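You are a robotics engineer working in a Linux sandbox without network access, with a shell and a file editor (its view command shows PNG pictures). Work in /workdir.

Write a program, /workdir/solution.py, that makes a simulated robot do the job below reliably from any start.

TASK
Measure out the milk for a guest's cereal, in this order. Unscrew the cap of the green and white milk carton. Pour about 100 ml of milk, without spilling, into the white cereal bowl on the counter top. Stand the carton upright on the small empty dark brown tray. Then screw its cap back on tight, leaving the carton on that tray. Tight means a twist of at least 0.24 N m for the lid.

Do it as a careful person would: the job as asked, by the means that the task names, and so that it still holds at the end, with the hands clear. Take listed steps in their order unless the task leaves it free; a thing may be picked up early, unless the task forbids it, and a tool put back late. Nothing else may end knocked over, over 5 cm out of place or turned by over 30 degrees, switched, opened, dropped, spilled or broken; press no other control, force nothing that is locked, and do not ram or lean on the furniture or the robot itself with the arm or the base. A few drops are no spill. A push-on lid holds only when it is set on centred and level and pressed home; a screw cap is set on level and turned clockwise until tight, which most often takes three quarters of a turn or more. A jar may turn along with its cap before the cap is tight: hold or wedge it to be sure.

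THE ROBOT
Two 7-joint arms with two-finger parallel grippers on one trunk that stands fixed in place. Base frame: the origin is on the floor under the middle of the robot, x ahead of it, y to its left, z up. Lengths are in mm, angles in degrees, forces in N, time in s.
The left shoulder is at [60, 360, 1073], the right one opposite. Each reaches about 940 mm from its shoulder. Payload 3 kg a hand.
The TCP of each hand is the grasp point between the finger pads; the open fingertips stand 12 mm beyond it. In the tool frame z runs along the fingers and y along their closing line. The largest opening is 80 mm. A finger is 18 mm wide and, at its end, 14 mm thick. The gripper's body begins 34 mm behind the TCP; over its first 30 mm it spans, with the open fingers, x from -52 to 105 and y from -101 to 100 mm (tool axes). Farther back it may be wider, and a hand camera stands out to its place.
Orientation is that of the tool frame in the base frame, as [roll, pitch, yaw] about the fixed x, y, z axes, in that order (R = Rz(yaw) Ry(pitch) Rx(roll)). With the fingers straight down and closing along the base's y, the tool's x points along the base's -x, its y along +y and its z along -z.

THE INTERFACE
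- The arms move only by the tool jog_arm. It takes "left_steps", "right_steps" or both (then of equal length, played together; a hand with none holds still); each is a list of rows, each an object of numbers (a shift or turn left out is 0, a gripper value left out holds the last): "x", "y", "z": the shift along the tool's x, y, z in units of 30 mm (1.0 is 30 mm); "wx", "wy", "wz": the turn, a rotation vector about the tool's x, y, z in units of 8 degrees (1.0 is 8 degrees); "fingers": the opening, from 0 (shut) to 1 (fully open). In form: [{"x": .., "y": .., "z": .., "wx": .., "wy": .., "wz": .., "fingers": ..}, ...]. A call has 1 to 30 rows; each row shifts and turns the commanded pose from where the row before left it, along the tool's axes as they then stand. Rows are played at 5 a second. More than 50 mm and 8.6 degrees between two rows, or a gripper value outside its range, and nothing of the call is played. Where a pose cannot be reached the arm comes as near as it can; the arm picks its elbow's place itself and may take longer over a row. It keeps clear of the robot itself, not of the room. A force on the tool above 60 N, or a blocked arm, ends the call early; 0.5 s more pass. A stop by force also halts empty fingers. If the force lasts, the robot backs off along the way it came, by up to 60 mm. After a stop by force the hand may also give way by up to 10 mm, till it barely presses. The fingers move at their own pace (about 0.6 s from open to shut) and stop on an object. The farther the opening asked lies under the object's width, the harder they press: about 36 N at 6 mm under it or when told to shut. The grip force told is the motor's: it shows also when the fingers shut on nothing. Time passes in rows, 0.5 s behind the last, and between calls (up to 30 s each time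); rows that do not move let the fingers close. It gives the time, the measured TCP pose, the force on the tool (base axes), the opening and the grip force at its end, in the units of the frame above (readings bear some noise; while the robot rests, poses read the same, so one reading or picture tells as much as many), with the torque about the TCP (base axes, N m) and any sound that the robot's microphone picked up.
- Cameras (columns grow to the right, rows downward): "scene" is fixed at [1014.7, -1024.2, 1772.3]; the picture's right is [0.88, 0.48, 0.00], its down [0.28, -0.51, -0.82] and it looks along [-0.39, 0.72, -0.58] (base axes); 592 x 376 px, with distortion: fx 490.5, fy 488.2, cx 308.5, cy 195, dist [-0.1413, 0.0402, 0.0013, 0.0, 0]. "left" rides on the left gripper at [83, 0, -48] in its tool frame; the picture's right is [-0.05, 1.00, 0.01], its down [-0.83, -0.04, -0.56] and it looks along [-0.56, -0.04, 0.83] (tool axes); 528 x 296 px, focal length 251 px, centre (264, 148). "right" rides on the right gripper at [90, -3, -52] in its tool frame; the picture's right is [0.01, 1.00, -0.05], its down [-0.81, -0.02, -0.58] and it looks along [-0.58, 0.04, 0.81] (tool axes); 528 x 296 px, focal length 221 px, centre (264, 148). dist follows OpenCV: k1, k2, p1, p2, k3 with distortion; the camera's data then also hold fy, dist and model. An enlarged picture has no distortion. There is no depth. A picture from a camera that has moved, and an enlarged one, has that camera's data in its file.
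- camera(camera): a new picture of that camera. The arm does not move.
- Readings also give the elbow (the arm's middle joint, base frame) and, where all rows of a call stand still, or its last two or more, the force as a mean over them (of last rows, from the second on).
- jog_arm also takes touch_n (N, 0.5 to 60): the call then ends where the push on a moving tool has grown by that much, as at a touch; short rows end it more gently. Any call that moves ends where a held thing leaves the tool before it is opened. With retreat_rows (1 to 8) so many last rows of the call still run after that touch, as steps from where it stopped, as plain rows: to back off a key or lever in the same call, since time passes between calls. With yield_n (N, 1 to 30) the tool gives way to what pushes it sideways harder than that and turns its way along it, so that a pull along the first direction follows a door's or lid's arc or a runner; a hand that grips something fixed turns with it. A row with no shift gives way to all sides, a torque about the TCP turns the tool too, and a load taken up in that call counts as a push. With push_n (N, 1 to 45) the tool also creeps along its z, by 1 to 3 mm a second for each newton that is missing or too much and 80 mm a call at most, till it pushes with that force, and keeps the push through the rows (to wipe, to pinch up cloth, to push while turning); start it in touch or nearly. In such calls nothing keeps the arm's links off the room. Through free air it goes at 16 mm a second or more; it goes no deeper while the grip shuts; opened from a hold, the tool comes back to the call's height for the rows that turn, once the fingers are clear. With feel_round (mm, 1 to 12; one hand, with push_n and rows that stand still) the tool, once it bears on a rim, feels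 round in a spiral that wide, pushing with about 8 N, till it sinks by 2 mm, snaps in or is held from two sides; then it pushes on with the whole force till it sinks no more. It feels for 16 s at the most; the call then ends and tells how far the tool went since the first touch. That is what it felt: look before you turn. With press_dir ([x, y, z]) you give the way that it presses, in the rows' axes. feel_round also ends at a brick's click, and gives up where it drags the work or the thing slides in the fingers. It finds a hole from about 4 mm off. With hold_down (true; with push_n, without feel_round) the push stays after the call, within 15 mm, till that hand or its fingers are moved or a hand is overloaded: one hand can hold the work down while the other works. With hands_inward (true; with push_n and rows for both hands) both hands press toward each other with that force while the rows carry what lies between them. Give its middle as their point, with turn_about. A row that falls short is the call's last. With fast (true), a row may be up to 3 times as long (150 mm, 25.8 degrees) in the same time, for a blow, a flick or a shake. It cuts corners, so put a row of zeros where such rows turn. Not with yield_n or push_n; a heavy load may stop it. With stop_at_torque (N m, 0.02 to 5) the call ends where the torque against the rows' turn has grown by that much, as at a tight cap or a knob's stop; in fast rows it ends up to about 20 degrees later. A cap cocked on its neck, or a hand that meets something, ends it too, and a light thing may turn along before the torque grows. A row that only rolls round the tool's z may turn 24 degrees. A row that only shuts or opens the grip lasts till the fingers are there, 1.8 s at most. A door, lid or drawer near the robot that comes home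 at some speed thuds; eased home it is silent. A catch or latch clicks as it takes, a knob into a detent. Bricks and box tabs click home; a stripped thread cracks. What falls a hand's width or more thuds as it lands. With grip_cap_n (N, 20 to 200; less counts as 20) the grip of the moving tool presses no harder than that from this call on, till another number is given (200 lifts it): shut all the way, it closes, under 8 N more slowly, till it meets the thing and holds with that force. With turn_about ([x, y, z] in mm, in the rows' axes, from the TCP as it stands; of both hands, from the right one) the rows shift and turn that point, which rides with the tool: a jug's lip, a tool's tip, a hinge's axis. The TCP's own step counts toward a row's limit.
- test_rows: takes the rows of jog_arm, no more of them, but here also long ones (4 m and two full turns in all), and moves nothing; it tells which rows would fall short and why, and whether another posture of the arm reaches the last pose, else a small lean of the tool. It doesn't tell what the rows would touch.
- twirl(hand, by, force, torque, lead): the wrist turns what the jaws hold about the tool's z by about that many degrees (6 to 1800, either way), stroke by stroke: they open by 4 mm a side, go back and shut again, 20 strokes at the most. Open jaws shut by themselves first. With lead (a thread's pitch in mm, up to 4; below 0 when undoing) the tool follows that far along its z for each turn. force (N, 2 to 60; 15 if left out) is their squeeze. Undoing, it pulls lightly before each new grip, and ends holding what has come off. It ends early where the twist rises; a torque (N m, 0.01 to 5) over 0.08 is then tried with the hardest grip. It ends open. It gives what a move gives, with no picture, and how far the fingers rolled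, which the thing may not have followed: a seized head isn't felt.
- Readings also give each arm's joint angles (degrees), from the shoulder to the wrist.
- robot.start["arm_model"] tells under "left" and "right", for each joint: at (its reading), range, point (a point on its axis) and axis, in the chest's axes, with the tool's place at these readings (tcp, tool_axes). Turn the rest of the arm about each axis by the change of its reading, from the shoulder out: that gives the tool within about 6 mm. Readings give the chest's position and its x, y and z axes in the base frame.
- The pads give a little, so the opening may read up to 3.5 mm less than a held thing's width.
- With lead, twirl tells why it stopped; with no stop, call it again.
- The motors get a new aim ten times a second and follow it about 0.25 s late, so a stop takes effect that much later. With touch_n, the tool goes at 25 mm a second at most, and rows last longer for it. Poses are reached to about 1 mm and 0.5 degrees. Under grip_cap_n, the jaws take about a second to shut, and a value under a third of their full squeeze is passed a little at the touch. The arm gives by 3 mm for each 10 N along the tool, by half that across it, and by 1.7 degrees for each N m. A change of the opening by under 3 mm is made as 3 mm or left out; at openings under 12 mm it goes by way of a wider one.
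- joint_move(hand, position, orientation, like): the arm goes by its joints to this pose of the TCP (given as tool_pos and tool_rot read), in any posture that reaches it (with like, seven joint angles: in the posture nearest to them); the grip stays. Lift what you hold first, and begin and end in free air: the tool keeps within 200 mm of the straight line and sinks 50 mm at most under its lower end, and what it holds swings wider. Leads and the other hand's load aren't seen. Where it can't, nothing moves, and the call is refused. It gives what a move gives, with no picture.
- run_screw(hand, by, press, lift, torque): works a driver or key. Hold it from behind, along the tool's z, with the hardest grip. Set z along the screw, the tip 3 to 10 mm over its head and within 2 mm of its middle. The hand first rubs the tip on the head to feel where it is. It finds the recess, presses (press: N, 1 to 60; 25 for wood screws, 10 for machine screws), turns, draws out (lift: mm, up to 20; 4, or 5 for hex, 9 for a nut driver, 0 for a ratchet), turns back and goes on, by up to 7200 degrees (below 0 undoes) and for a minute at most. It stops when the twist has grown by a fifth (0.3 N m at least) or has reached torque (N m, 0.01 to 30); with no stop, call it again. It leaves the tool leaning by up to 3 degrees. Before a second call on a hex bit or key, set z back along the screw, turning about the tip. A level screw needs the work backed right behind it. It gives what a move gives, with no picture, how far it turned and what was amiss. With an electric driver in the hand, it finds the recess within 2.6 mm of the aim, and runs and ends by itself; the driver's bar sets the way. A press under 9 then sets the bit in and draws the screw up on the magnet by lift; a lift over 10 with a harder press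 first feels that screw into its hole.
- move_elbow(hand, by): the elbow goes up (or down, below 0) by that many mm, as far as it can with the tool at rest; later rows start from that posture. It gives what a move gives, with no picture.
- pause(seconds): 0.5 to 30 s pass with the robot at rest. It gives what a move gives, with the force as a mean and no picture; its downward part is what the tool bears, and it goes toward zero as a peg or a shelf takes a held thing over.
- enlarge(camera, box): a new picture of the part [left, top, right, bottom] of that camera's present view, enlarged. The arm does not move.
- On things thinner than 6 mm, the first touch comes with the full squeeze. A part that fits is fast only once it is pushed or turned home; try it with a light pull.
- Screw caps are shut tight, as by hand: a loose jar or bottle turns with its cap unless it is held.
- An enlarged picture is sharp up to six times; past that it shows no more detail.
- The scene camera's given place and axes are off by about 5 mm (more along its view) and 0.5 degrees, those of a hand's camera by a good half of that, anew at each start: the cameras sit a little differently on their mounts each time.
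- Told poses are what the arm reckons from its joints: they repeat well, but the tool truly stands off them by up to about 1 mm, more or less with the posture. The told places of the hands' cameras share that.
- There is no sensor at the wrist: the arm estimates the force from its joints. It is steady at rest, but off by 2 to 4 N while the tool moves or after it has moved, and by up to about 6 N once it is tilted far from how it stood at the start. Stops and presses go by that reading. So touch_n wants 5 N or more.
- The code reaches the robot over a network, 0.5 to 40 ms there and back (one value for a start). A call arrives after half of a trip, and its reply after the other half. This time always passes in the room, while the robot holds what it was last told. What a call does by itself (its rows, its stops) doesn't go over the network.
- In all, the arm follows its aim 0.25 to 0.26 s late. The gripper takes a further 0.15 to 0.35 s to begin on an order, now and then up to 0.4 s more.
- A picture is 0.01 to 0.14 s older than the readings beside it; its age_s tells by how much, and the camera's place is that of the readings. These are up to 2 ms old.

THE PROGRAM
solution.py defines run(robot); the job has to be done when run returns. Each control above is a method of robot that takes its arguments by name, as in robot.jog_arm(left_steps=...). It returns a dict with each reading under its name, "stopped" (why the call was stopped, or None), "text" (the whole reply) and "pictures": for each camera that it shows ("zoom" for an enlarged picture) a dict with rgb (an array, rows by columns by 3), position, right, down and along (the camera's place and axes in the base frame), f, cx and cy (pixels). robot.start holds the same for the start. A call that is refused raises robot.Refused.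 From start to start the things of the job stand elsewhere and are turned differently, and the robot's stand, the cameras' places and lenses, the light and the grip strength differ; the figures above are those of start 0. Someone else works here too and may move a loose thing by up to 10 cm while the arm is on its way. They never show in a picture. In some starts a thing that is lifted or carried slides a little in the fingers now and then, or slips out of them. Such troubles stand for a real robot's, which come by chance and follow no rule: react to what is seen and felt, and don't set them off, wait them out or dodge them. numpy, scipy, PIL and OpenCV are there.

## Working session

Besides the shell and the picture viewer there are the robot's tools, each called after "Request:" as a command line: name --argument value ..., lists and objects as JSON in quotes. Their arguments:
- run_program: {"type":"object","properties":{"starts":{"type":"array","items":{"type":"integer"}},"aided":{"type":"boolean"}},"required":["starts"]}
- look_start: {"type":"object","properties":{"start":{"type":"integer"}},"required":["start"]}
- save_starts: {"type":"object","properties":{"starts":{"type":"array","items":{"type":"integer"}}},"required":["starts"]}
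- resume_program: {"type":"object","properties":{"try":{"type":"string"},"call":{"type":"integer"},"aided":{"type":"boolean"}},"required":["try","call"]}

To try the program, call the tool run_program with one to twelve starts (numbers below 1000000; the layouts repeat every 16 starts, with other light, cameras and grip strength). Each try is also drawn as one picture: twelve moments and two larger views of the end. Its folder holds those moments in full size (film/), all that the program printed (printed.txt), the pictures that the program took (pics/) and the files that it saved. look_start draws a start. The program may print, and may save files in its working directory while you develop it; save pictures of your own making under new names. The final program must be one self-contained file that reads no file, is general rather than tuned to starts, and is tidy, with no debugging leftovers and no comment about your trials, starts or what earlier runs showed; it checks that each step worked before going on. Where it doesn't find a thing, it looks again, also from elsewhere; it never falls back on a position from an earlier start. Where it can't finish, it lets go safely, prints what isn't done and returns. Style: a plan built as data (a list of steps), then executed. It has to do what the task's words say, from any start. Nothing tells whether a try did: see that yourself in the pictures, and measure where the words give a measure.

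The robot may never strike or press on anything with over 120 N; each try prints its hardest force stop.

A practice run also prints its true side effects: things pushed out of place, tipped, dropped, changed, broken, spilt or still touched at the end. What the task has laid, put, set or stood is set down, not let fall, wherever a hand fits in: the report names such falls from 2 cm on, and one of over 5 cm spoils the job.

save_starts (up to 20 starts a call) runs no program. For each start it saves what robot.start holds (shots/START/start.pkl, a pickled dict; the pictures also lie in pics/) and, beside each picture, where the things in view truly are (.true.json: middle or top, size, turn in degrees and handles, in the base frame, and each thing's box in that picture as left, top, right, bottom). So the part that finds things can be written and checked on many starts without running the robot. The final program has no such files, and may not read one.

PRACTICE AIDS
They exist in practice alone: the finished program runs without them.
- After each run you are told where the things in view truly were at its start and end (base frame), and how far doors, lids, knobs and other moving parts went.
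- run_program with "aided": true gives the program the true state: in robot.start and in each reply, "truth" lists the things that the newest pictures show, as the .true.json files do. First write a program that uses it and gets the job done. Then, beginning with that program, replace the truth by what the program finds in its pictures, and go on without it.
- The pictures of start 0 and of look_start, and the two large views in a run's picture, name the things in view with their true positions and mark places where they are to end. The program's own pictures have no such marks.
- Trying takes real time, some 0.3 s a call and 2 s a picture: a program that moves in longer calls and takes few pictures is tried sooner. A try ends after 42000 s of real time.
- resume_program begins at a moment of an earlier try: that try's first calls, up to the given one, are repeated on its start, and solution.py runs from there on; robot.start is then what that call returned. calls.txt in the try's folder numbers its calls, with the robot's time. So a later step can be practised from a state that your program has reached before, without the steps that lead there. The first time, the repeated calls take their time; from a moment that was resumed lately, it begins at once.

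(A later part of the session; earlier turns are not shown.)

```bash
cd /workdir/dev; cat e_job.py dbg.py x_dry.py env.py logs.py
```

```text
# --------------------------------------------------------------------------
# The job
# --------------------------------------------------------------------------

CARTON_FORCE = 20.0         # N; the carton is crushed by a hard grip
CAP_FORCE = 30.0
CAP_OPENING = 44.0
THREAD_PITCH = 3.0
TIGHT_TORQUE = 0.45         # N m; well over the 0.24 asked for, as the twist is only estimated

# Where the cameras stand to look over the counter: ahead, sideways shift of the pair, height, and aim ahead.
LOOKOUTS = [(380, 0, 1450, 640), (340, 150, 1500, 600), (340, -150, 1500, 600), (480, 0, 1480, 720)]


class Job:
    """What is known of the things, and the steps that work on them."""

    def __init__(self, robot):
        self.link = Link(robot)
        self.arms = [Arm(self.link, "left"), Arm(self.link, "right")]
        self.capper = self.holder = None
        self.carton = self.bowl = self.tray = self.counter = None
        self.capped, self.holding = True, False
        self.volume, self.poured = None, 0.0
        self.pour = None

    # ---- looking

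    def take_lookout(self, ahead, shift, height, aim):
        poses = {arm: arm.looking(np.array([ahead, shift + 170 * arm.side, height]),
                                  np.array([aim, 1.5 * shift + 60 * arm.side, height - 570]), 5) for arm in self.arms}
        for arm in sorted(self.arms, key=lambda arm: arm.side * (arm.pose[0][1] - poses[arm][0][1])):
            arm.go(poses[arm])

    def survey(self):
        """Finds carton, bowl and tray, and gives the cap to the arm nearer to the tray."""
        bowls, trays = [], []
        for number, lookout in enumerate(LOOKOUTS):
            self.take_lookout(*lookout)
            if number == 0:
                for arm in self.arms:
                    arm.lens_error = find_lens_error(arm.close_up(arm.pose[0], 38).seen_from(arm.pose), arm.gap)
            pictures = [arm.picture() for arm in self.arms]
            self.carton = find_carton(pictures, True) or find_carton(pictures[::-1], True) or self.carton
            if self.carton is None:
                continue
            self.counter = self.carton.foot[2]
            for arm, picture in zip(self.arms, pictures):
                bowl, tray = find_bowl(picture, self.counter)[0], find_tray(picture, self.counter)[0]
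                if bowl:
                    bowls.append(find_bowl(arm.close_up(bowl.rim, 110), self.counter))
                if tray:
                    trays.append(find_tray(arm.close_up(tray.middle, 130), self.counter))
            self.bowl, self.tray = (max(fits, key=lambda fit: fit[1], default=(None, 0))[0] for fits in (bowls, trays))
            if self.bowl and self.tray:
                self.capper, self.holder = sorted(
                    self.arms, key=lambda arm: level_distance(arm.model.shoulder, self.tray.middle)
                    - level_distance(arm.model.shoulder, self.bowl.rim))
                return
        missing = [name for name in ("carton", "bowl", "tray") if getattr(self, name) is None]
        raise Failure(f"the {missing[0]} was not found")

    def see_carton(self, arm):
        """The carton as this arm's camera shows it now, near where it was or elsewhere, and the picture."""
        picture = arm.close_up(self.carton.foot + TOP_HEIGHT * UP, 70)
        carton, match = fit_carton([picture], self.carton, self.capped)
        if match < 0.75:
            picture = arm.picture()
            carton = find_carton([picture], self.capped, self.carton.foot[2])
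        return carton, picture

    def has_moved(self, carton):
        return level_distance(carton.foot, self.carton.foot) > 12 or abs(wrap(carton.yaw - self.carton.yaw, 90)) > 10

    def stand_by(self, target):
        """Takes the cap hand up to its own side, looking at the target."""
        pos, rot = self.capper.pose
        eye = np.array([400, np.clip(self.capper.side * target[1] + 420, 330, 560) * self.capper.side, self.counter + 560])
        self.capper.go((at_height(pos, max(pos[2], self.counter + 350)), rot), self.capper.looking(eye, target, 10))

    # ---- taking the carton

    def choose_grip(self):
        model = self.holder.model
        for grip in grips(model, self.carton, self.bowl):
            ways = pours(model, grip.holding, self.counter, self.bowl)
            if ways and stands(model, ways[0].holding, self.counter, self.bowl, self.tray, self.capper.model):
                return grip
        raise Failure("the carton, bowl and tray can't all be reached")

    def reach_round_carton(self):
        """Brings the open fingers round the carton, looking on the way. False if it is not where it was."""
        holder, grip = self.holder, self.choose_grip()
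        self.stand_by(self.carton.foot + TOP_HEIGHT * UP)
        holder.swing(grip_pose(self.carton.foot, grip.yaw, STAND_OFF, SWING_HEIGHT - GRIP_HEIGHT), grip.posture)
        yaw, pictures = grip.yaw, []
        for up in (190, 110):
            holder.go(grip_pose(self.carton.foot, yaw, STAND_OFF, up))
            carton, picture = self.see_carton(holder)
            if carton is None or self.has_moved(carton):
                return False
            pictures.append(picture)
        self.carton = fit_carton(pictures, carton, self.capped)[0]
        yaw += wrap(self.carton.yaw - yaw, 90)
        holder.go(grip_pose(self.carton.foot, yaw, STAND_OFF, 20), grip_pose(self.carton.foot, yaw, 55), step=25)
        carton = self.see_carton(self.capper)[0]
        if carton is not None and self.has_moved(carton):
            return False
        holder.feel(grip_pose(self.carton.foot, yaw), 9, step=5)
        carton = self.see_carton(self.capper)[0]
        if holder.is_at(grip_pose(self.carton.foot, yaw)) and (carton is None or not self.has_moved(carton)):
            return True
        holder.go(grip_pose(self.carton.foot, yaw, STAND_OFF), step=15)
        return False

    def find_carton_again(self):
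        self.holder.go((at_height(self.holder.pose[0], self.counter + SWING_HEIGHT), self.holder.pose[1]))
        carton = self.see_carton(self.holder)[0] or self.see_carton(self.capper)[0]
        if carton is None:
            self.holder.swing((np.array([400, 300 * self.holder.side, self.counter + 480]), fingers_down(0)),
                              self.holder.model.rest)
        for lookout in LOOKOUTS:
            if carton is None:
                self.take_lookout(*lookout)
                carton = find_carton([arm.picture() for arm in self.arms], self.capped)
        if carton is None:
            raise Failure("no upright carton is to be seen any more")
        self.carton = carton

    def shut_on_carton(self):
        self.holding = True
        if not 58 < self.holder.grip(CARTON_FORCE) < 71:
            raise Failure("the fingers did not close on the carton's sides")

    def let_go_of_carton(self):
        self.holder.set_gap(80)
        self.holding = False

    def take_carton(self):
        for _ in range(5):
            if self.reach_round_carton():
                self.shut_on_carton()
                return
            self.find_carton_again()
        raise Failure("the fingers did not get round the carton")

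    def weigh_once(self):
        """The force reading drifts whenever the arm moves, so the load is taken off with the arm at rest."""
        holder, standing = self.holder, self.holder.pose
        holder.go((standing[0] + 6 * UP, standing[1]))
        holder.load(0.5)
        laden = holder.load()
        self.let_go_of_carton()
        weight = laden - holder.load()
        holder.go(standing)
        self.shut_on_carton()
        return weight

    def weigh_carton(self):
        weights = [self.weigh_once() for _ in range(WEIGHINGS)]
        self.volume = (np.median(weights) - EMPTY_WEIGHT) / MILK_WEIGHT
        note("weights", np.array(weights))
        if not PORTION < self.volume < 1.1 * CAPACITY:
            raise Failure(f"the carton's weight makes no sense ({np.median(weights):.1f} N)")

    def carry(self, way):
        self.holder.follow(way)
        if self.holder.gap < 55:
            self.holding = False
            raise Failure("the carton slipped out of the fingers")
        if not self.holder.is_at(way[-1]):
            raise Failure("the carton could not be carried all the way")

    def lift_carton(self):
        pos, rot = self.holder.pose
        self.carry(between((pos, rot), (at_height(pos, self.counter + GRIP_HEIGHT + CARRY_HEIGHT), rot), 12, 5, True))

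    def set_carton_down(self):
        """Lowers the carton till it is borne, lets it stand by itself, and takes hold of it again."""
        holder = self.holder
        pos, rot = holder.pose
        lowest, laden = (at_height(pos, self.counter + GRIP_HEIGHT - 10), rot), holder.load(0.5)
        for _ in range(4):
            holder.feel(lowest, 5, step=1.5)
            if laden - holder.load(0.5) > 3.5:
                break
        else:
            raise Failure("the carton did not come to stand on anything")
        self.let_go_of_carton()
        self.shut_on_carton()
        self.carton = self.carton._replace(foot=holder.pose[0] + rot @ [-GRIP_HEIGHT, 0, GRIP_SHORT])

    def bring_within_reach(self):
        """Moves a carton that the cap hand can't reach to a free spot nearer to it."""
        foot, model = self.carton.foot, self.capper.model
        if cap_posture(model, foot) is not None:
            return
        pos, rot = self.holder.pose
        inward = bearing(model.shoulder - foot)
        for distance, slant in itertools.product(range(20, 220, 20), (0, 20, -20, 40, -40, 60)):
            shift = distance * heading(inward + self.capper.side * slant)
            if (tray_gap(foot + shift, self.tray) > 55 and level_distance(foot + shift, self.bowl.rim) > 140
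                    and cap_posture(model, foot + 0.85 * shift) is not None
                    and rate(self.holder.model, self.holder.joints, [(pos + shift, rot)], self.counter, self.bowl)[0] > 5):
                self.lift_carton()
                self.carry(carry_way(self.holder.pose, (self.holder.pose[0] + shift, rot), self.bowl))
                self.set_carton_down()
                return
        raise Failure("there is no spot where both hands reach the carton")

    # ---- the cap

    def locate_spout(self):
        """Looks at the held carton's top from two sides; ends hovering over it."""
        capper, foot, pictures = self.capper, self.carton.foot, []
        outward = bearing(foot - capper.model.shoulder)
        if level_distance(capper.pose[0], foot) > 20:
            capper.go((foot + (CAP_GRIP + HOVER + 45) * UP - 40 * heading(outward), fingers_down(outward - 45)))
        for slant in (-45, 45):
            capper.go((foot + (CAP_GRIP + HOVER) * UP, fingers_down(outward + slant)))
            pictures.append(capper.close_up(foot + TOP_HEIGHT * UP, 60))
        carton = find_carton(pictures, self.capped, foot[2])
        if carton is None:
            raise Failure("the carton's top is not seen where it is held")
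        self.carton = carton

    def over_spout(self, up):
        return self.carton.foot + (CAP_GRIP + up) * UP, fingers_down(bearing(-self.capper.pose[1][:, 0]))

    def holds_cap(self):
        return abs(self.capper.gap - 2 * CAP_RADIUS) < 4

    def unscrew_cap(self):
        capper = self.capper
        for _ in range(3):
            capper.set_gap(CAP_OPENING)
            self.locate_spout()
            capper.go(self.over_spout(18), step=15)
            capper.feel(self.over_spout(0), 9)
            if capper.is_at(self.over_spout(0), 2.5):
                reply = self.link.call("twirl", hand=capper.name, by=-1080, force=CAP_FORCE, lead=-THREAD_PITCH)
                note("unscrew", reply["stopped"], reply["fingers rolled"])
                if "come off" in (reply["stopped"] or "") and self.holds_cap():
                    capper.go(self.over_spout(HOVER), step=8)
                    self.capped = False
                    return
            capper.set_gap(CAP_OPENING)
            capper.go(self.over_spout(HOVER), step=15)
        raise Failure("the cap did not come off")

    def screw_cap_on(self):
        capper = self.capper
        self.locate_spout()
        capper.go(self.over_spout(22), self.over_spout(13), step=10)
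        capper.jog([{}] * 10, push_n=8)
        note("seated", capper.pose[0] - self.carton.foot)
        reply = self.link.call("twirl", hand=capper.name, by=900, force=CAP_FORCE, lead=THREAD_PITCH, torque=TIGHT_TORQUE)
        note("screw", reply["stopped"], reply["fingers rolled"])
        capper.go(self.over_spout(HOVER), step=15)
        self.capped = True

    # ---- pouring

    def see_bowl(self):
        """The bowl as the cap hand's camera shows it now, or None."""
        return (find_bowl(self.capper.close_up(self.bowl.rim, 100), self.counter)[0]
                or find_bowl(self.capper.picture(), self.counter)[0])

    def tipped(self, tilts):
        return [pour_pose(self.bowl, self.counter, self.pour.yaw, self.pour.side, tilt) for tilt in tilts]

    def carry_to_bowl(self):
        holder, capper = self.holder, self.capper
        capper.shift(50 * UP + 45 * heading(bearing(capper.model.shoulder - capper.pose[0])))
        for _ in range(5):
            for self.pour in pours(holder.model, holder.joints, self.counter, self.bowl):
                postures = holder.model.track(holder.joints, self.pour.way[::-3][::-1] + self.tipped((25, 50, 65)))
                watch = postures and watching_pose(capper, self.bowl, laden_balls(holder.model, postures),
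                                                   laden_balls(holder.model, postures[-2:]))
                if watch:
                    break
            else:
                raise Failure("there is no way to pour into the bowl and watch it")
            capper.go(watch)
            planned, self.bowl = self.bowl, self.see_bowl()
            if self.bowl is None:
                raise Failure("the bowl is not seen any more")
            if level_distance(planned.rim, self.bowl.rim) > 15:
                continue
            self.lift_carton()
            self.carry(carry_way(holder.pose, self.tipped([0])[0], self.bowl))
            return
        raise Failure("the bowl does not stay in one place")

    def pour_milk(self):
        rest = tilt_for(self.volume, 0) - 16
        self.carry(self.tipped(rest * (1 - np.cos(np.linspace(0, np.pi, 15)[1:])) / 2))
        experiment(self, rest)
        self.carry(self.tipped(rest * (1 + np.cos(np.linspace(0, np.pi, 15)[1:])) / 2))

    # ---- the tray

    def stand_on_tray(self):
        holder, capper = self.holder, self.capper
        self.stand_by(self.tray.middle)
        tray = find_tray(capper.close_up(self.tray.middle, 200), self.counter)[0]
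        if tray is None:
            raise Failure("the tray is not seen any more")
        self.tray = tray
        ways = stands(holder.model, holder.joints, self.counter, self.bowl, self.tray, capper.model)
        if not ways:
            raise Failure("the tray can't be reached")
        self.carry(ways[0].way)
        self.set_carton_down()

    def clear_hands(self):
        self.let_go_of_carton()
        self.holder.shift(-STAND_OFF * self.holder.pose[1][:, 2], step=15)
        self.stand_by(self.tray.middle)
        self.holder.shift(60 * UP)


PLAN = [
    ("find the carton, the bowl and the tray", Job.survey),
    ("take hold of the carton", Job.take_carton),
    ("weigh the carton", Job.weigh_carton),
    ("bring the carton within reach of both hands", Job.bring_within_reach),
    ("unscrew the cap", Job.unscrew_cap),
    ("carry the carton to the bowl", Job.carry_to_bowl),
    ("pour 100 ml of milk", Job.pour_milk),
    ("stand the carton on the tray", Job.stand_on_tray),
    ("screw the cap on tight", Job.screw_cap_on),
    ("take the hands away", Job.clear_hands),
]


def run(robot):
    job = Job(robot)
    for number, (name, step) in enumerate(PLAN):
        try:
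            step(job)
        except Failure as failure:
            print(f"Could not {name}: {failure}.")
            print("Not done:", "; ".join(name for name, _ in PLAN[number:]))
            return
    print("Done.")
import pickle, time as _time
_N=[0]; _T={}; _T0=_time.time()
_call=Link.call
def _logged(self, control, **kw):
    r=_call(self, control, **kw); _N[0]+=1
    for t in r.get('truth') or []: _T[t['name']]=t
    slim={k:v for k,v in self.readings.items() if k not in ('pictures','arm_model','text','truth')}
    with open('log.pkl','ab') as f: pickle.dump({'n':_N[0],'control':control,'kw':kw,'r':slim,'text':r['text'],'pic':next(iter(r['pictures'].values()),None),'truth':r.get('truth'),'tag':_T.get('tag'),'wall':_time.time()-_T0}, f)
    return r
Link.call=_logged
def tag(t): _T['tag']=t
np.set_printoptions(precision=1,suppress=True,linewidth=200)
def note(*a):
    with open('notes.txt','a') as f: print(_N[0],*[round(float(x),2) if isinstance(x,(float,np.floating)) else x for x in a],file=f)
def _wrap(name, step):
    def f(job):
        tag(step.__name__); step(job); note('DONE',step.__name__,job.link.time,int(_time.time()-_T0),*([job.carton.foot,job.carton.yaw,job.bowl.rim,job.tray.middle] if job.tray else []))
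        pickle.dump({**{k:(tuple(v) if isinstance(v,tuple) else v) for k,v in vars(job).items() if isinstance(v,(tuple,float,int,bool,np.ndarray))},'lens':{a.name:a.lens_error for a in job.arms}},open(f'state_{step.__name__}.pkl','wb'))
    return name,f
PLAN[:]=[_wrap(*p) for p in PLAN]
WEIGHINGS=3
def _pm(self):
    self.carry(self.tipped(np.linspace(0,40,7)[1:])); self.capper.close_up(self.bowl.rim,80); self.carry(self.tipped(np.linspace(40,0,7)[1:]))
PLAN[6]=_wrap('pour',_pm)
import sys,os,time; sys.path.insert(0,'/workdir'); sys.path.insert(0,'/workdir/dev'); os.chdir('/workdir')
for _f in ('a_geom.py','b_pic.py','b_see.py','b_milk.py','c_arm.py','d_plan.py'):
    if os.path.exists('dev/'+_f): exec(compile(open('dev/'+_f).read(),_f,'exec'))
import truths,pickle
from logs import read
from mont import mont, Image
np.set_printoptions(precision=1,suppress=True,linewidth=200)
def pose_of(r,h): return np.array(r[h+'_tool_pos'],float), Rotation.from_euler('xyz',r[h+'_tool_rot'],True).as_matrix()
def pics(run,tag=None): return [e for e in read(run) if e['pic'] is not None and (tag is None or e['tag']==tag)]
def hand(e): return e['kw']['camera']
def tr(e): return {t['name']:t for t in e['truth'] or []}
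def im(a): return Image.fromarray(np.clip(a,0,255).astype(np.uint8))
def draw(p,lines,col=(255,0,0),base=None,k=2,closed=False):
    a=cv2.resize(np.clip(p.rgb,0,255).astype(np.uint8),None,fx=k,fy=k,interpolation=cv2.INTER_CUBIC) if base is None else base
    for l in lines:
        cv2.polylines(a,[np.round(((p.pixels(l)+.5)*k-.5)*16).astype(np.int32)],closed,col,1,cv2.LINE_AA,4)
    return a
def show(ims,cols,w,labels=None): mont([im(i) if isinstance(i,np.ndarray) else i for i in ims],'/workdir/pics/m.png',cols,w,labels)
def lens_errors(run):
    out={}
    for e in pics(run,'fingers'):
        h=hand(e); out[h]=find_lens_error(Picture(e['pic']).seen_from(pose_of(e['r'],h)),e['r'][h+'_finger_gap'])
    return out
def cor(e,errs):
    p=Picture(e['pic']); p.position=p.position+pose_of(e['r'],hand(e))[1]@errs[hand(e)]; return p
def tcarton(e):
    c=tr(e)['milk carton']; return Carton(at_height(c['centre'],(c['foot_top_z'][0]+c['foot_top_z'][1]-233+c['centre'][2]-116.5)/3),c['yaw'])
import pickle,sys,numpy as np
def read(run):
    out=[]
    with open(f'/workdir/runs/{run}/log.pkl','rb') as f:
        while True:
            try: out.append(pickle.load(f))
            except EOFError: return out
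def show(run,h,a,b):
    for e in read(run):
        if a<=e['n']<=b and e['control'] not in('camera','enlarge'):
            r=e['r']; print(e['n'],e['control'][:5],[k[0] if k.endswith('steps') else f'{k}={v}' for k,v in e['kw'].items() if k not in('position','orientation','like')],r['time'],r[h+'_tool_pos'],r[h+'_ft_force'],r[h+'_finger_gap'],r[h+'_grasp_force'],r['stopped'] or '', *[l for l in e['text'].split('\n') if not l.startswith(('left','right','chest','time','stopped'))])
if __name__=='__main__': show(sys.argv[1],sys.argv[2],int(sys.argv[3]),int(sys.argv[4]))
```

Request:
run_program --starts '[3,9,4,7,10,13]'

```text
start 3: the program ran to its end; ended at 9 s after 8 calls; force stops 0; side effects: none; picture: runs/008_start3/film.png
truly, at the start (base frame, mm): milk carton middle [610.0, 212.0, 1002.0], turned -154.0 degrees; cereal bowl middle [765.0, 263.0, 915.0], turned 108.0 degrees; bill tray middle [418.0, 393.0, 891.0], turned 105.0 degrees; lid middle [610.0, 212.0, 1116.0], turned -154.0 degrees; hopper lid middle [675.0, 512.0, 911.0], turned -95.0 degrees; butter portion middle [457.0, 661.0, 908.0], turned -112.0 degrees; hopper lid middle [675.0, 512.0, 895.0], turned -95.0 degrees; butter portion middle [524.0, 656.0, 897.0], turned 53.0 degrees; butter portion middle [457.0, 661.0, 897.0], turned -35.0 degrees
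truly, at the end (base frame, mm): milk carton middle [610.0, 212.0, 1002.0], turned -154.0 degrees; cereal bowl middle [765.0, 263.0, 915.0], turned 108.0 degrees; bill tray middle [418.0, 393.0, 891.0], turned 105.0 degrees; lid middle [610.0, 212.0, 1116.0], turned -154.0 degrees
Could not find the carton, the bowl and the tray: the right hand did not arrive (out of reach).
Not done: find the carton, the bowl and the tray; take hold of the carton; weigh the carton; bring the carton within reach of both hands; unscrew the cap; carry the carton to the bowl; pour; stand the carton on the tray; screw the cap on tight; take the hands away

start 9: the program ran to its end; ended at 66 s after 52 calls; force stops 0; side effects: open milk is still touched; picture: runs/008_start9/film.png
truly, at the start (base frame, mm): milk carton middle [727.0, -88.0, 994.0], turned -93.0 degrees; cereal bowl middle [780.0, -283.0, 906.0], turned -119.0 degrees; bill tray middle [636.0, 68.0, 883.0], turned -101.0 degrees; lid middle [721.0, -88.0, 1109.0], turned -93.0 degrees; butter portion middle [823.0, 193.0, 900.0], turned -156.0 degrees; butter portion middle [811.0, 258.0, 888.0], turned 140.0 degrees; butter portion middle [823.0, 193.0, 888.0], turned -79.0 degrees
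truly, at the end (base frame, mm): milk carton middle [625.0, -96.0, 994.0], turned -93.0 degrees; cereal bowl middle [780.0, -283.0, 906.0], turned -119.0 degrees; bill tray middle [636.0, 68.0, 883.0], turned -101.0 degrees; lid middle [620.0, -96.0, 1108.0], turned -93.0 degrees; hopper lid middle [898.0, -104.0, 903.0], turned -128.0 degrees; hopper lid middle [898.0, -104.0, 887.0], turned -128.0 degrees; breakfast plate middle [707.0, 129.0, 745.0], turned 127.0 degrees; breakfast plate middle [707.0, 130.0, 736.0], turned -166.0 degrees; butter portion middle [867.0, 142.0, 888.0], turned 9.0 degrees; butter portion middle [823.0, 193.0, 900.0], turned -156.0 degrees; butter portion middle [823.0, 193.0, 888.0], turned -79.0 degrees; butter portion middle [878.0, 207.0, 888.0], turned -124.0 degrees; butter portion middle [811.0, 258.0, 888.0], turned 140.0 degrees; hopper lid middle [992.0, -290.0, 887.0], turned -71.0 degrees
Could not bring the carton within reach of both hands: the carton did not come to stand on anything.
Not done: bring the carton within reach of both hands; unscrew the cap; carry the carton to the bowl; pour; stand the carton on the tray; screw the cap on tight; take the hands away

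start 4: the program ran to its end; ended at 177 s after 82 calls; force stops 0; side effects: none; picture: runs/008_start4/film.png
truly, at the start (base frame, mm): milk carton middle [569.0, -93.0, 989.0], turned -26.0 degrees; cereal bowl middle [613.0, -272.0, 900.0], turned -101.0 degrees; bill tray middle [607.0, 57.0, 880.0], turned -170.0 degrees; lid middle [569.0, -93.0, 1104.0], turned -26.0 degrees
truly, at the end (base frame, mm): milk carton middle [614.0, 59.0, 995.0], turned 6.0 degrees; cereal bowl middle [613.0, -272.0, 900.0], turned -101.0 degrees; bill tray middle [607.0, 57.0, 880.0], turned -170.0 degrees; lid middle [613.0, 59.0, 1109.0], turned 81.0 degrees; breakfast plate middle [550.0, -101.0, 817.0], turned -17.0 degrees; breakfast plate middle [551.0, -101.0, 808.0], turned -170.0 degrees; breakfast plate middle [551.0, -101.0, 800.0], turned -94.0 degrees; breakfast plate middle [551.0, -101.0, 791.0], turned 11.0 degrees; breakfast plate middle [550.0, -101.0, 783.0], turned -151.0 degrees; breakfast plate middle [551.0, -101.0, 775.0], turned -124.0 degrees; breakfast plate middle [551.0, -101.0, 766.0], turned 52.0 degrees; breakfast plate middle [551.0, -101.0, 758.0], turned -54.0 degrees; breakfast plate middle [579.0, 196.0, 758.0], turned -17.0 degrees; breakfast plate middle [551.0, -102.0, 749.0], turned 33.0 degrees; breakfast plate middle [579.0, 196.0, 749.0], turned -166.0 degrees; breakfast plate middle [551.0, -102.0, 741.0], turned -170.0 degrees
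truly, parts that move: single dispenser knob turns from 0 (shut) to 360 (open) degrees: -0 at the start, -0 to -0 on the way, -0 at the end
Done.

start 7: the program ran to its end; ended at 173 s after 81 calls; force stops 0; side effects: none; picture: runs/008_start7/film.png
truly, at the start (base frame, mm): milk carton middle [579.0, -151.0, 1003.0], turned -6.0 degrees; cereal bowl middle [693.0, -372.0, 917.0], turned -30.0 degrees; bill tray middle [558.0, 281.0, 893.0], turned 99.0 degrees; lid middle [579.0, -151.0, 1118.0], turned -6.0 degrees
truly, at the end (base frame, mm): milk carton middle [561.0, 284.0, 1007.0], turned 17.0 degrees; cereal bowl middle [693.0, -372.0, 917.0], turned -30.0 degrees; bill tray middle [559.0, 282.0, 893.0], turned 99.0 degrees; lid middle [561.0, 284.0, 1122.0], turned 119.0 degrees; butter portion middle [757.0, 246.0, 899.0], turned 0.0 degrees; butter portion middle [756.0, 186.0, 899.0], turned 143.0 degrees; butter portion middle [759.0, 316.0, 899.0], turned 125.0 degrees; butter portion middle [772.0, 121.0, 910.0], turned -153.0 degrees; butter portion middle [772.0, 121.0, 899.0], turned -76.0 degrees; butter tray middle [794.0, 197.0, 903.0], turned -88.0 degrees; butter portion middle [814.0, 198.0, 921.0], turned -96.0 degrees; butter portion middle [816.0, 263.0, 910.0], turned -141.0 degrees; butter portion middle [814.0, 198.0, 910.0], turned -97.0 degrees; butter portion middle [816.0, 263.0, 899.0], turned 95.0 degrees; butter portion middle [814.0, 198.0, 899.0], turned 96.0 degrees; butter portion middle [826.0, 138.0, 899.0], turned -122.0 degrees
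truly, parts that move: single dispenser knob turns from 0 (shut) to 360 (open) degrees: -0 at the start, -0 to -0 on the way, -0 at the end
Done.

start 10: the program ran to its end; ended at 10 s after 11 calls; force stops 0; side effects: none; picture: runs/008_start10/film.png
truly, at the start (base frame, mm): milk carton middle [522.0, -121.0, 1006.0], turned -96.0 degrees; cereal bowl middle [773.0, -134.0, 919.0], turned -70.0 degrees; bill tray middle [537.0, 229.0, 896.0], turned -86.0 degrees; lid middle [522.0, -121.0, 1121.0], turned -96.0 degrees; butter portion middle [732.0, 292.0, 913.0], turned -132.0 degrees
truly, at the end (base frame, mm): milk carton middle [522.0, -121.0, 1006.0], turned -96.0 degrees; cereal bowl middle [773.0, -134.0, 919.0], turned -70.0 degrees; bill tray middle [537.0, 229.0, 896.0], turned -86.0 degrees; lid middle [522.0, -121.0, 1121.0], turned -96.0 degrees
Could not take hold of the carton: joint_move was refused: it found no way there; nothing moved.
Not done: take hold of the carton; weigh the carton; bring the carton within reach of both hands; unscrew the cap; carry the carton to the bowl; pour; stand the carton on the tray; screw the cap on tight; take the hands away

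start 13: the program ran to its end; ended at 186 s after 83 calls; force stops 0; side effects: none; picture: runs/008_start13/film.png
truly, at the start (base frame, mm): milk carton middle [572.0, -123.0, 1000.0], turned -60.0 degrees; cereal bowl middle [624.0, -423.0, 911.0], turned 49.0 degrees; bill tray middle [580.0, 108.0, 889.0], turned -101.0 degrees; lid middle [572.0, -123.0, 1114.0], turned -60.0 degrees
truly, at the end (base frame, mm): milk carton middle [574.0, 110.0, 1004.0], turned 10.0 degrees; cereal bowl middle [624.0, -423.0, 911.0], turned 49.0 degrees; bill tray middle [580.0, 108.0, 889.0], turned -101.0 degrees; lid middle [574.0, 110.0, 1118.0], turned 46.0 degrees; breakfast plate middle [595.0, 95.0, 768.0], turned -75.0 degrees; breakfast plate middle [595.0, 95.0, 760.0], turned 137.0 degrees; butter portion middle [728.0, 245.0, 894.0], turned 34.0 degrees; breakfast plate middle [595.0, 95.0, 751.0], turned 112.0 degrees; butter portion middle [761.0, 195.0, 894.0], turned 177.0 degrees; butter portion middle [691.0, 305.0, 894.0], turned 159.0 degrees; breakfast plate middle [595.0, 95.0, 743.0], turned 179.0 degrees; butter portion middle [810.0, 150.0, 905.0], turned -119.0 degrees; butter portion middle [810.0, 150.0, 894.0], turned -42.0 degrees; butter tray middle [786.0, 226.0, 899.0], turned -54.0 degrees; butter portion middle [802.0, 237.0, 916.0], turned -62.0 degrees; butter portion middle [767.0, 293.0, 905.0], turned -107.0 degrees
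truly, parts that move: single dispenser knob turns from 0 (shut) to 360 (open) degrees: -0 at the start, -0 to -0 on the way, -0 at the end
Done.
```

```bash
cd /workdir; for s in 3 9 4 7 10 13; do echo == $s; cat runs/008_start$s/notes.txt; done; cd dev; python3 logs.py 008_start3 right 0 20; python3 logs.py 008_start3 left 0 20; python3 logs.py 008_start10 right 0 20; python3 logs.py 008_start9 right 40 60
```

```text
== 3
== 9
9 DONE survey 2.9 17 [714.8 -86.  880.7] 85.36 [ 776.7 -279.3  936.7] [632.5  70.1 892.7]
20 DONE take_carton 22.8 37 [716.8 -87.  879.8] 87.05 [ 776.7 -279.3  936.7] [632.5  70.1 892.7]
41 weights [9.1 9.7 7.5]
41 DONE weigh_carton 49.8 84 [716.8 -87.  879.8] 87.05 [ 776.7 -279.3  936.7] [632.5  70.1 892.7]
== 4
9 DONE survey 2.8 15 [568.3 -93.  872. ] 152.48 [ 616.6 -272.7  928. ] [610.2  58.  884. ]
20 DONE take_carton 22.6 36 [567.1 -92.1 872.4] 153.45 [ 616.6 -272.7  928. ] [610.2  58.  884. ]
41 weights [6.8 6.9 6. ]
41 DONE weigh_carton 51.2 90 [567.1 -92.1 872.4] 153.45 [ 616.6 -272.7  928. ] [610.2  58.  884. ]
41 DONE bring_within_reach 51.2 90 [567.1 -92.1 872.4] 153.45 [ 616.6 -272.7  928. ] [610.2  58.  884. ]
50 unscrew it has come off its thread and is still held -420.0
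51 DONE unscrew_cap 97.0 209 [567.7 -92.6 872.7] 156.21 [ 616.6 -272.7  928. ] [610.2  58.  884. ]
56 DONE carry_to_bowl 107.4 242 [567.7 -92.6 872.7] 156.21 [ 612.6 -270.9  928. ] [610.2  58.  884. ]
59 DONE _pm 111.0 262 [567.7 -92.6 872.7] 156.21 [ 612.6 -270.9  928. ] [610.2  58.  884. ]
69 DONE stand_on_tray 130.2 319 [609.3  58.  890.8] 156.21 [ 612.6 -270.9  928. ] [609.8  57.9 884. ]
76 seated [ -0.1   0.6 242.2]
77 screw the twist at the wrist rose to the torque asked for 282.0
78 DONE screw_cap_on 170.9 453 [610.7  58.3 879.1] 5.61 [ 612.6 -270.9  928. ] [609.8  57.9 884. ]
82 DONE clear_hands 177.4 463 [610.7  58.3 879.1] 5.61 [ 612.6 -270.9  928. ] [609.8  57.9 884. ]
== 7
9 DONE survey 2.7 18 [ 578.  -152.2  886.1] -5.54 [ 694.8 -375.1  942.1] [561.1 280.5 898.1]
20 DONE take_carton 22.8 39 [ 576.7 -149.7  885.7] -5.79 [ 694.8 -375.1  942.1] [561.1 280.5 898.1]
41 weights [8.9 9.  9.5]
41 DONE weigh_carton 49.4 88 [ 576.7 -149.7  885.7] -5.79 [ 694.8 -375.1  942.1] [561.1 280.5 898.1]
41 DONE bring_within_reach 49.4 88 [ 576.7 -149.7  885.7] -5.79 [ 694.8 -375.1  942.1] [561.1 280.5 898.1]
50 unscrew it has come off its thread and is still held -420.0
51 DONE unscrew_cap 93.3 204 [ 578.7 -150.6  886.5] -4.61 [ 694.8 -375.1  942.1] [561.1 280.5 898.1]
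56 DONE carry_to_bowl 104.2 240 [ 578.7 -150.6  886.5] -4.61 [ 693.9 -373.9  942.1] [561.1 280.5 898.1]
59 DONE _pm 107.8 252 [ 578.7 -150.6  886.5] -4.61 [ 693.9 -373.9  942.1] [561.1 280.5 898.1]
68 DONE stand_on_tray 128.8 313 [557.  281.3 895.4] -4.61 [ 693.9 -373.9  942.1] [559.  281.5 898.1]
75 seated [ -0.1  -0.2 236.7]
76 screw the twist at the wrist rose to the torque asked for 266.0
77 DONE screw_cap_on 167.0 432 [560.8 283.1 891. ] 16.84 [ 693.9 -373.9  942.1] [559.  281.5 898.1]
81 DONE clear_hands 173.1 443 [560.8 283.1 891. ] 16.84 [ 693.9 -373.9  942.1] [559.  281.5 898.1]
== 10
9 DONE survey 2.5 14 [ 520.6 -120.2  890.3] 83.37 [ 775.7 -136.1  946.3] [538.6 231.8 902.3]
== 13
10 DONE survey 3.1 19 [ 571.4 -125.5  880.1] 120.99 [ 626.1 -427.9  936.1] [578.9 106.7 892.1]
21 DONE take_carton 23.6 39 [ 572.4 -121.7  883. ] 119.59 [ 626.1 -427.9  936.1] [578.9 106.7 892.1]
42 weights [9.2 9.3 9.4]
42 DONE weigh_carton 52.1 90 [ 572.4 -121.7  883. ] 119.59 [ 626.1 -427.9  936.1] [578.9 106.7 892.1]
42 DONE bring_within_reach 52.1 90 [ 572.4 -121.7  883. ] 119.59 [ 626.1 -427.9  936.1] [578.9 106.7 892.1]
51 unscrew it has come off its thread and is still held -410.0
52 DONE unscrew_cap 99.5 218 [ 572.6 -121.3  883.6] 116.54 [ 626.1 -427.9  936.1] [578.9 106.7 892.1]
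57 DONE carry_to_bowl 110.5 256 [ 572.6 -121.3  883.6] 116.54 [ 625.9 -423.1  936.1] [578.9 106.7 892.1]
60 DONE _pm 114.0 267 [ 572.6 -121.3  883.6] 116.54 [ 625.9 -423.1  936.1] [578.9 106.7 892.1]
70 DONE stand_on_tray 136.9 332 [572.6 109.4 890.4] 116.54 [ 625.9 -423.1  936.1] [573.7 109.  892.1]
77 seated [  0.1   0.4 237.8]
78 screw the twist at the wrist rose to the torque asked for 266.0
79 DONE screw_cap_on 178.9 468 [574.2 110.4 888.3] 12.36 [ 625.9 -423.1  936.1] [573.7 109.  892.1]
83 DONE clear_hands 186.2 479 [574.2 110.4 888.3] 12.36 [ 625.9 -423.1  936.1] [573.7 109.  892.1]
1 jog_a ['r'] 1.3 [456.2, -138.2, 1389.7] [0.8, 0.3, 1.3] 80.0 0.1 
2 jog_a ['l'] 4.2 [455.7, -138.1, 1389.8] [-0.6, 0.7, 1.7] 80.0 0.0 
7 jog_a ['l'] 7.5 [455.5, -137.8, 1389.7] [0.6, 1.5, 1.6] 80.0 0.2 
8 jog_a ['r'] 9.3 [415.5, 3.6, 1435.3] [-0.5, 2.1, 1.5] 80.0 0.0 
1 jog_a ['r'] 1.3 [482.1, 437.6, 1286.1] [-1.0, -0.9, 1.2] 80.0 0.1 
2 jog_a ['l'] 4.2 [454.3, 135.1, 1388.4] [0.0, -1.3, 0.2] 80.0 0.0 
7 jog_a ['l'] 7.5 [419.5, 303.6, 1437.1] [-0.7, 0.0, -0.2] 80.0 0.0 
8 jog_a ['r'] 9.3 [420.7, 303.4, 1436.9] [0.1, -0.4, 0.5] 80.0 0.0 
1 jog_a ['l'] 1.4 [478.2, -199.3, 1333.6] [0.5, 1.1, 1.2] 80.1 0.2 
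2 jog_a ['r'] 2.5 [464.6, -143.9, 1397.4] [0.1, -0.1, 0.7] 80.1 0.0 
10 jog_a ['l'] 10.2 [464.9, -144.0, 1397.1] [-1.5, -0.4, 1.6] 80.1 0.0 
40 jog_a ['r'] 47.8 [710.4, -86.6, 1006.0] [1.8, 0.8, 1.1] 80.1 0.0 
41 jog_a ['r', 'grip_cap_n=20.0'] 49.8 [709.8, -86.0, 1005.9] [1.9, 1.3, 0.7] 66.1 17.6 
42 jog_a ['r'] 51.1 [709.9, -85.6, 1032.6] [0.7, 0.7, -7.6] 66.1 17.4 
43 jog_a ['r'] 52.9 [610.0, -96.0, 1032.4] [1.5, 1.2, -7.7] 66.1 17.1 
44 pause ['seconds=0.5'] 53.9 [610.3, -96.1, 1032.4] [1.2, 1.0, -7.4] 66.1 17.3 
45 jog_a ['r', 'touch_n=5'] 58.4 [611.3, -96.2, 1005.7] [1.1, 0.9, -3.8] 66.1 16.8 stopped in row 20 (right hand): the force on the tool changed by as much as was asked; the commanded pose now lies on the row's line, as far along as the tool got
46 pause ['seconds=0.5'] 59.4 [611.2, -96.3, 1005.7] [1.2, 0.9, -4.2] 66.1 17.5 
47 jog_a ['r', 'touch_n=5'] 60.6 [611.7, -96.4, 1005.6] [1.4, 1.1, -3.9] 66.1 17.3 stopped in row 3 (right hand): the force on the tool changed by as much as was asked; the commanded pose now lies on the row's line, as far along as the tool got
48 pause ['seconds=0.5'] 61.6 [611.7, -96.3, 1005.6] [1.3, 1.3, -4.3] 66.1 17.2 
49 jog_a ['r', 'touch_n=5'] 62.7 [611.6, -96.2, 1005.6] [2.1, 0.2, -3.6] 66.1 17.7 stopped in row 3 (right hand): the force on the tool changed by as much as was asked; the commanded pose now lies on the row's line, as far along as the tool got
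50 pause ['seconds=0.5'] 63.8 [611.6, -96.2, 1005.6] [1.8, 0.2, -4.3] 66.1 17.3 
51 jog_a ['r', 'touch_n=5'] 65.0 [611.3, -96.0, 1005.6] [2.1, 0.4, -4.5] 66.1 17.9 stopped in row 3 (right hand): the force on the tool changed by as much as was asked; the commanded pose now lies on the row's line, as far along as the tool got
52 pause ['seconds=0.5'] 66.0 [611.3, -96.0, 1005.6] [1.7, 0.5, -4.9] 66.1 17.5 cat: runs/008_start3/notes.txt: No such file or directory
```

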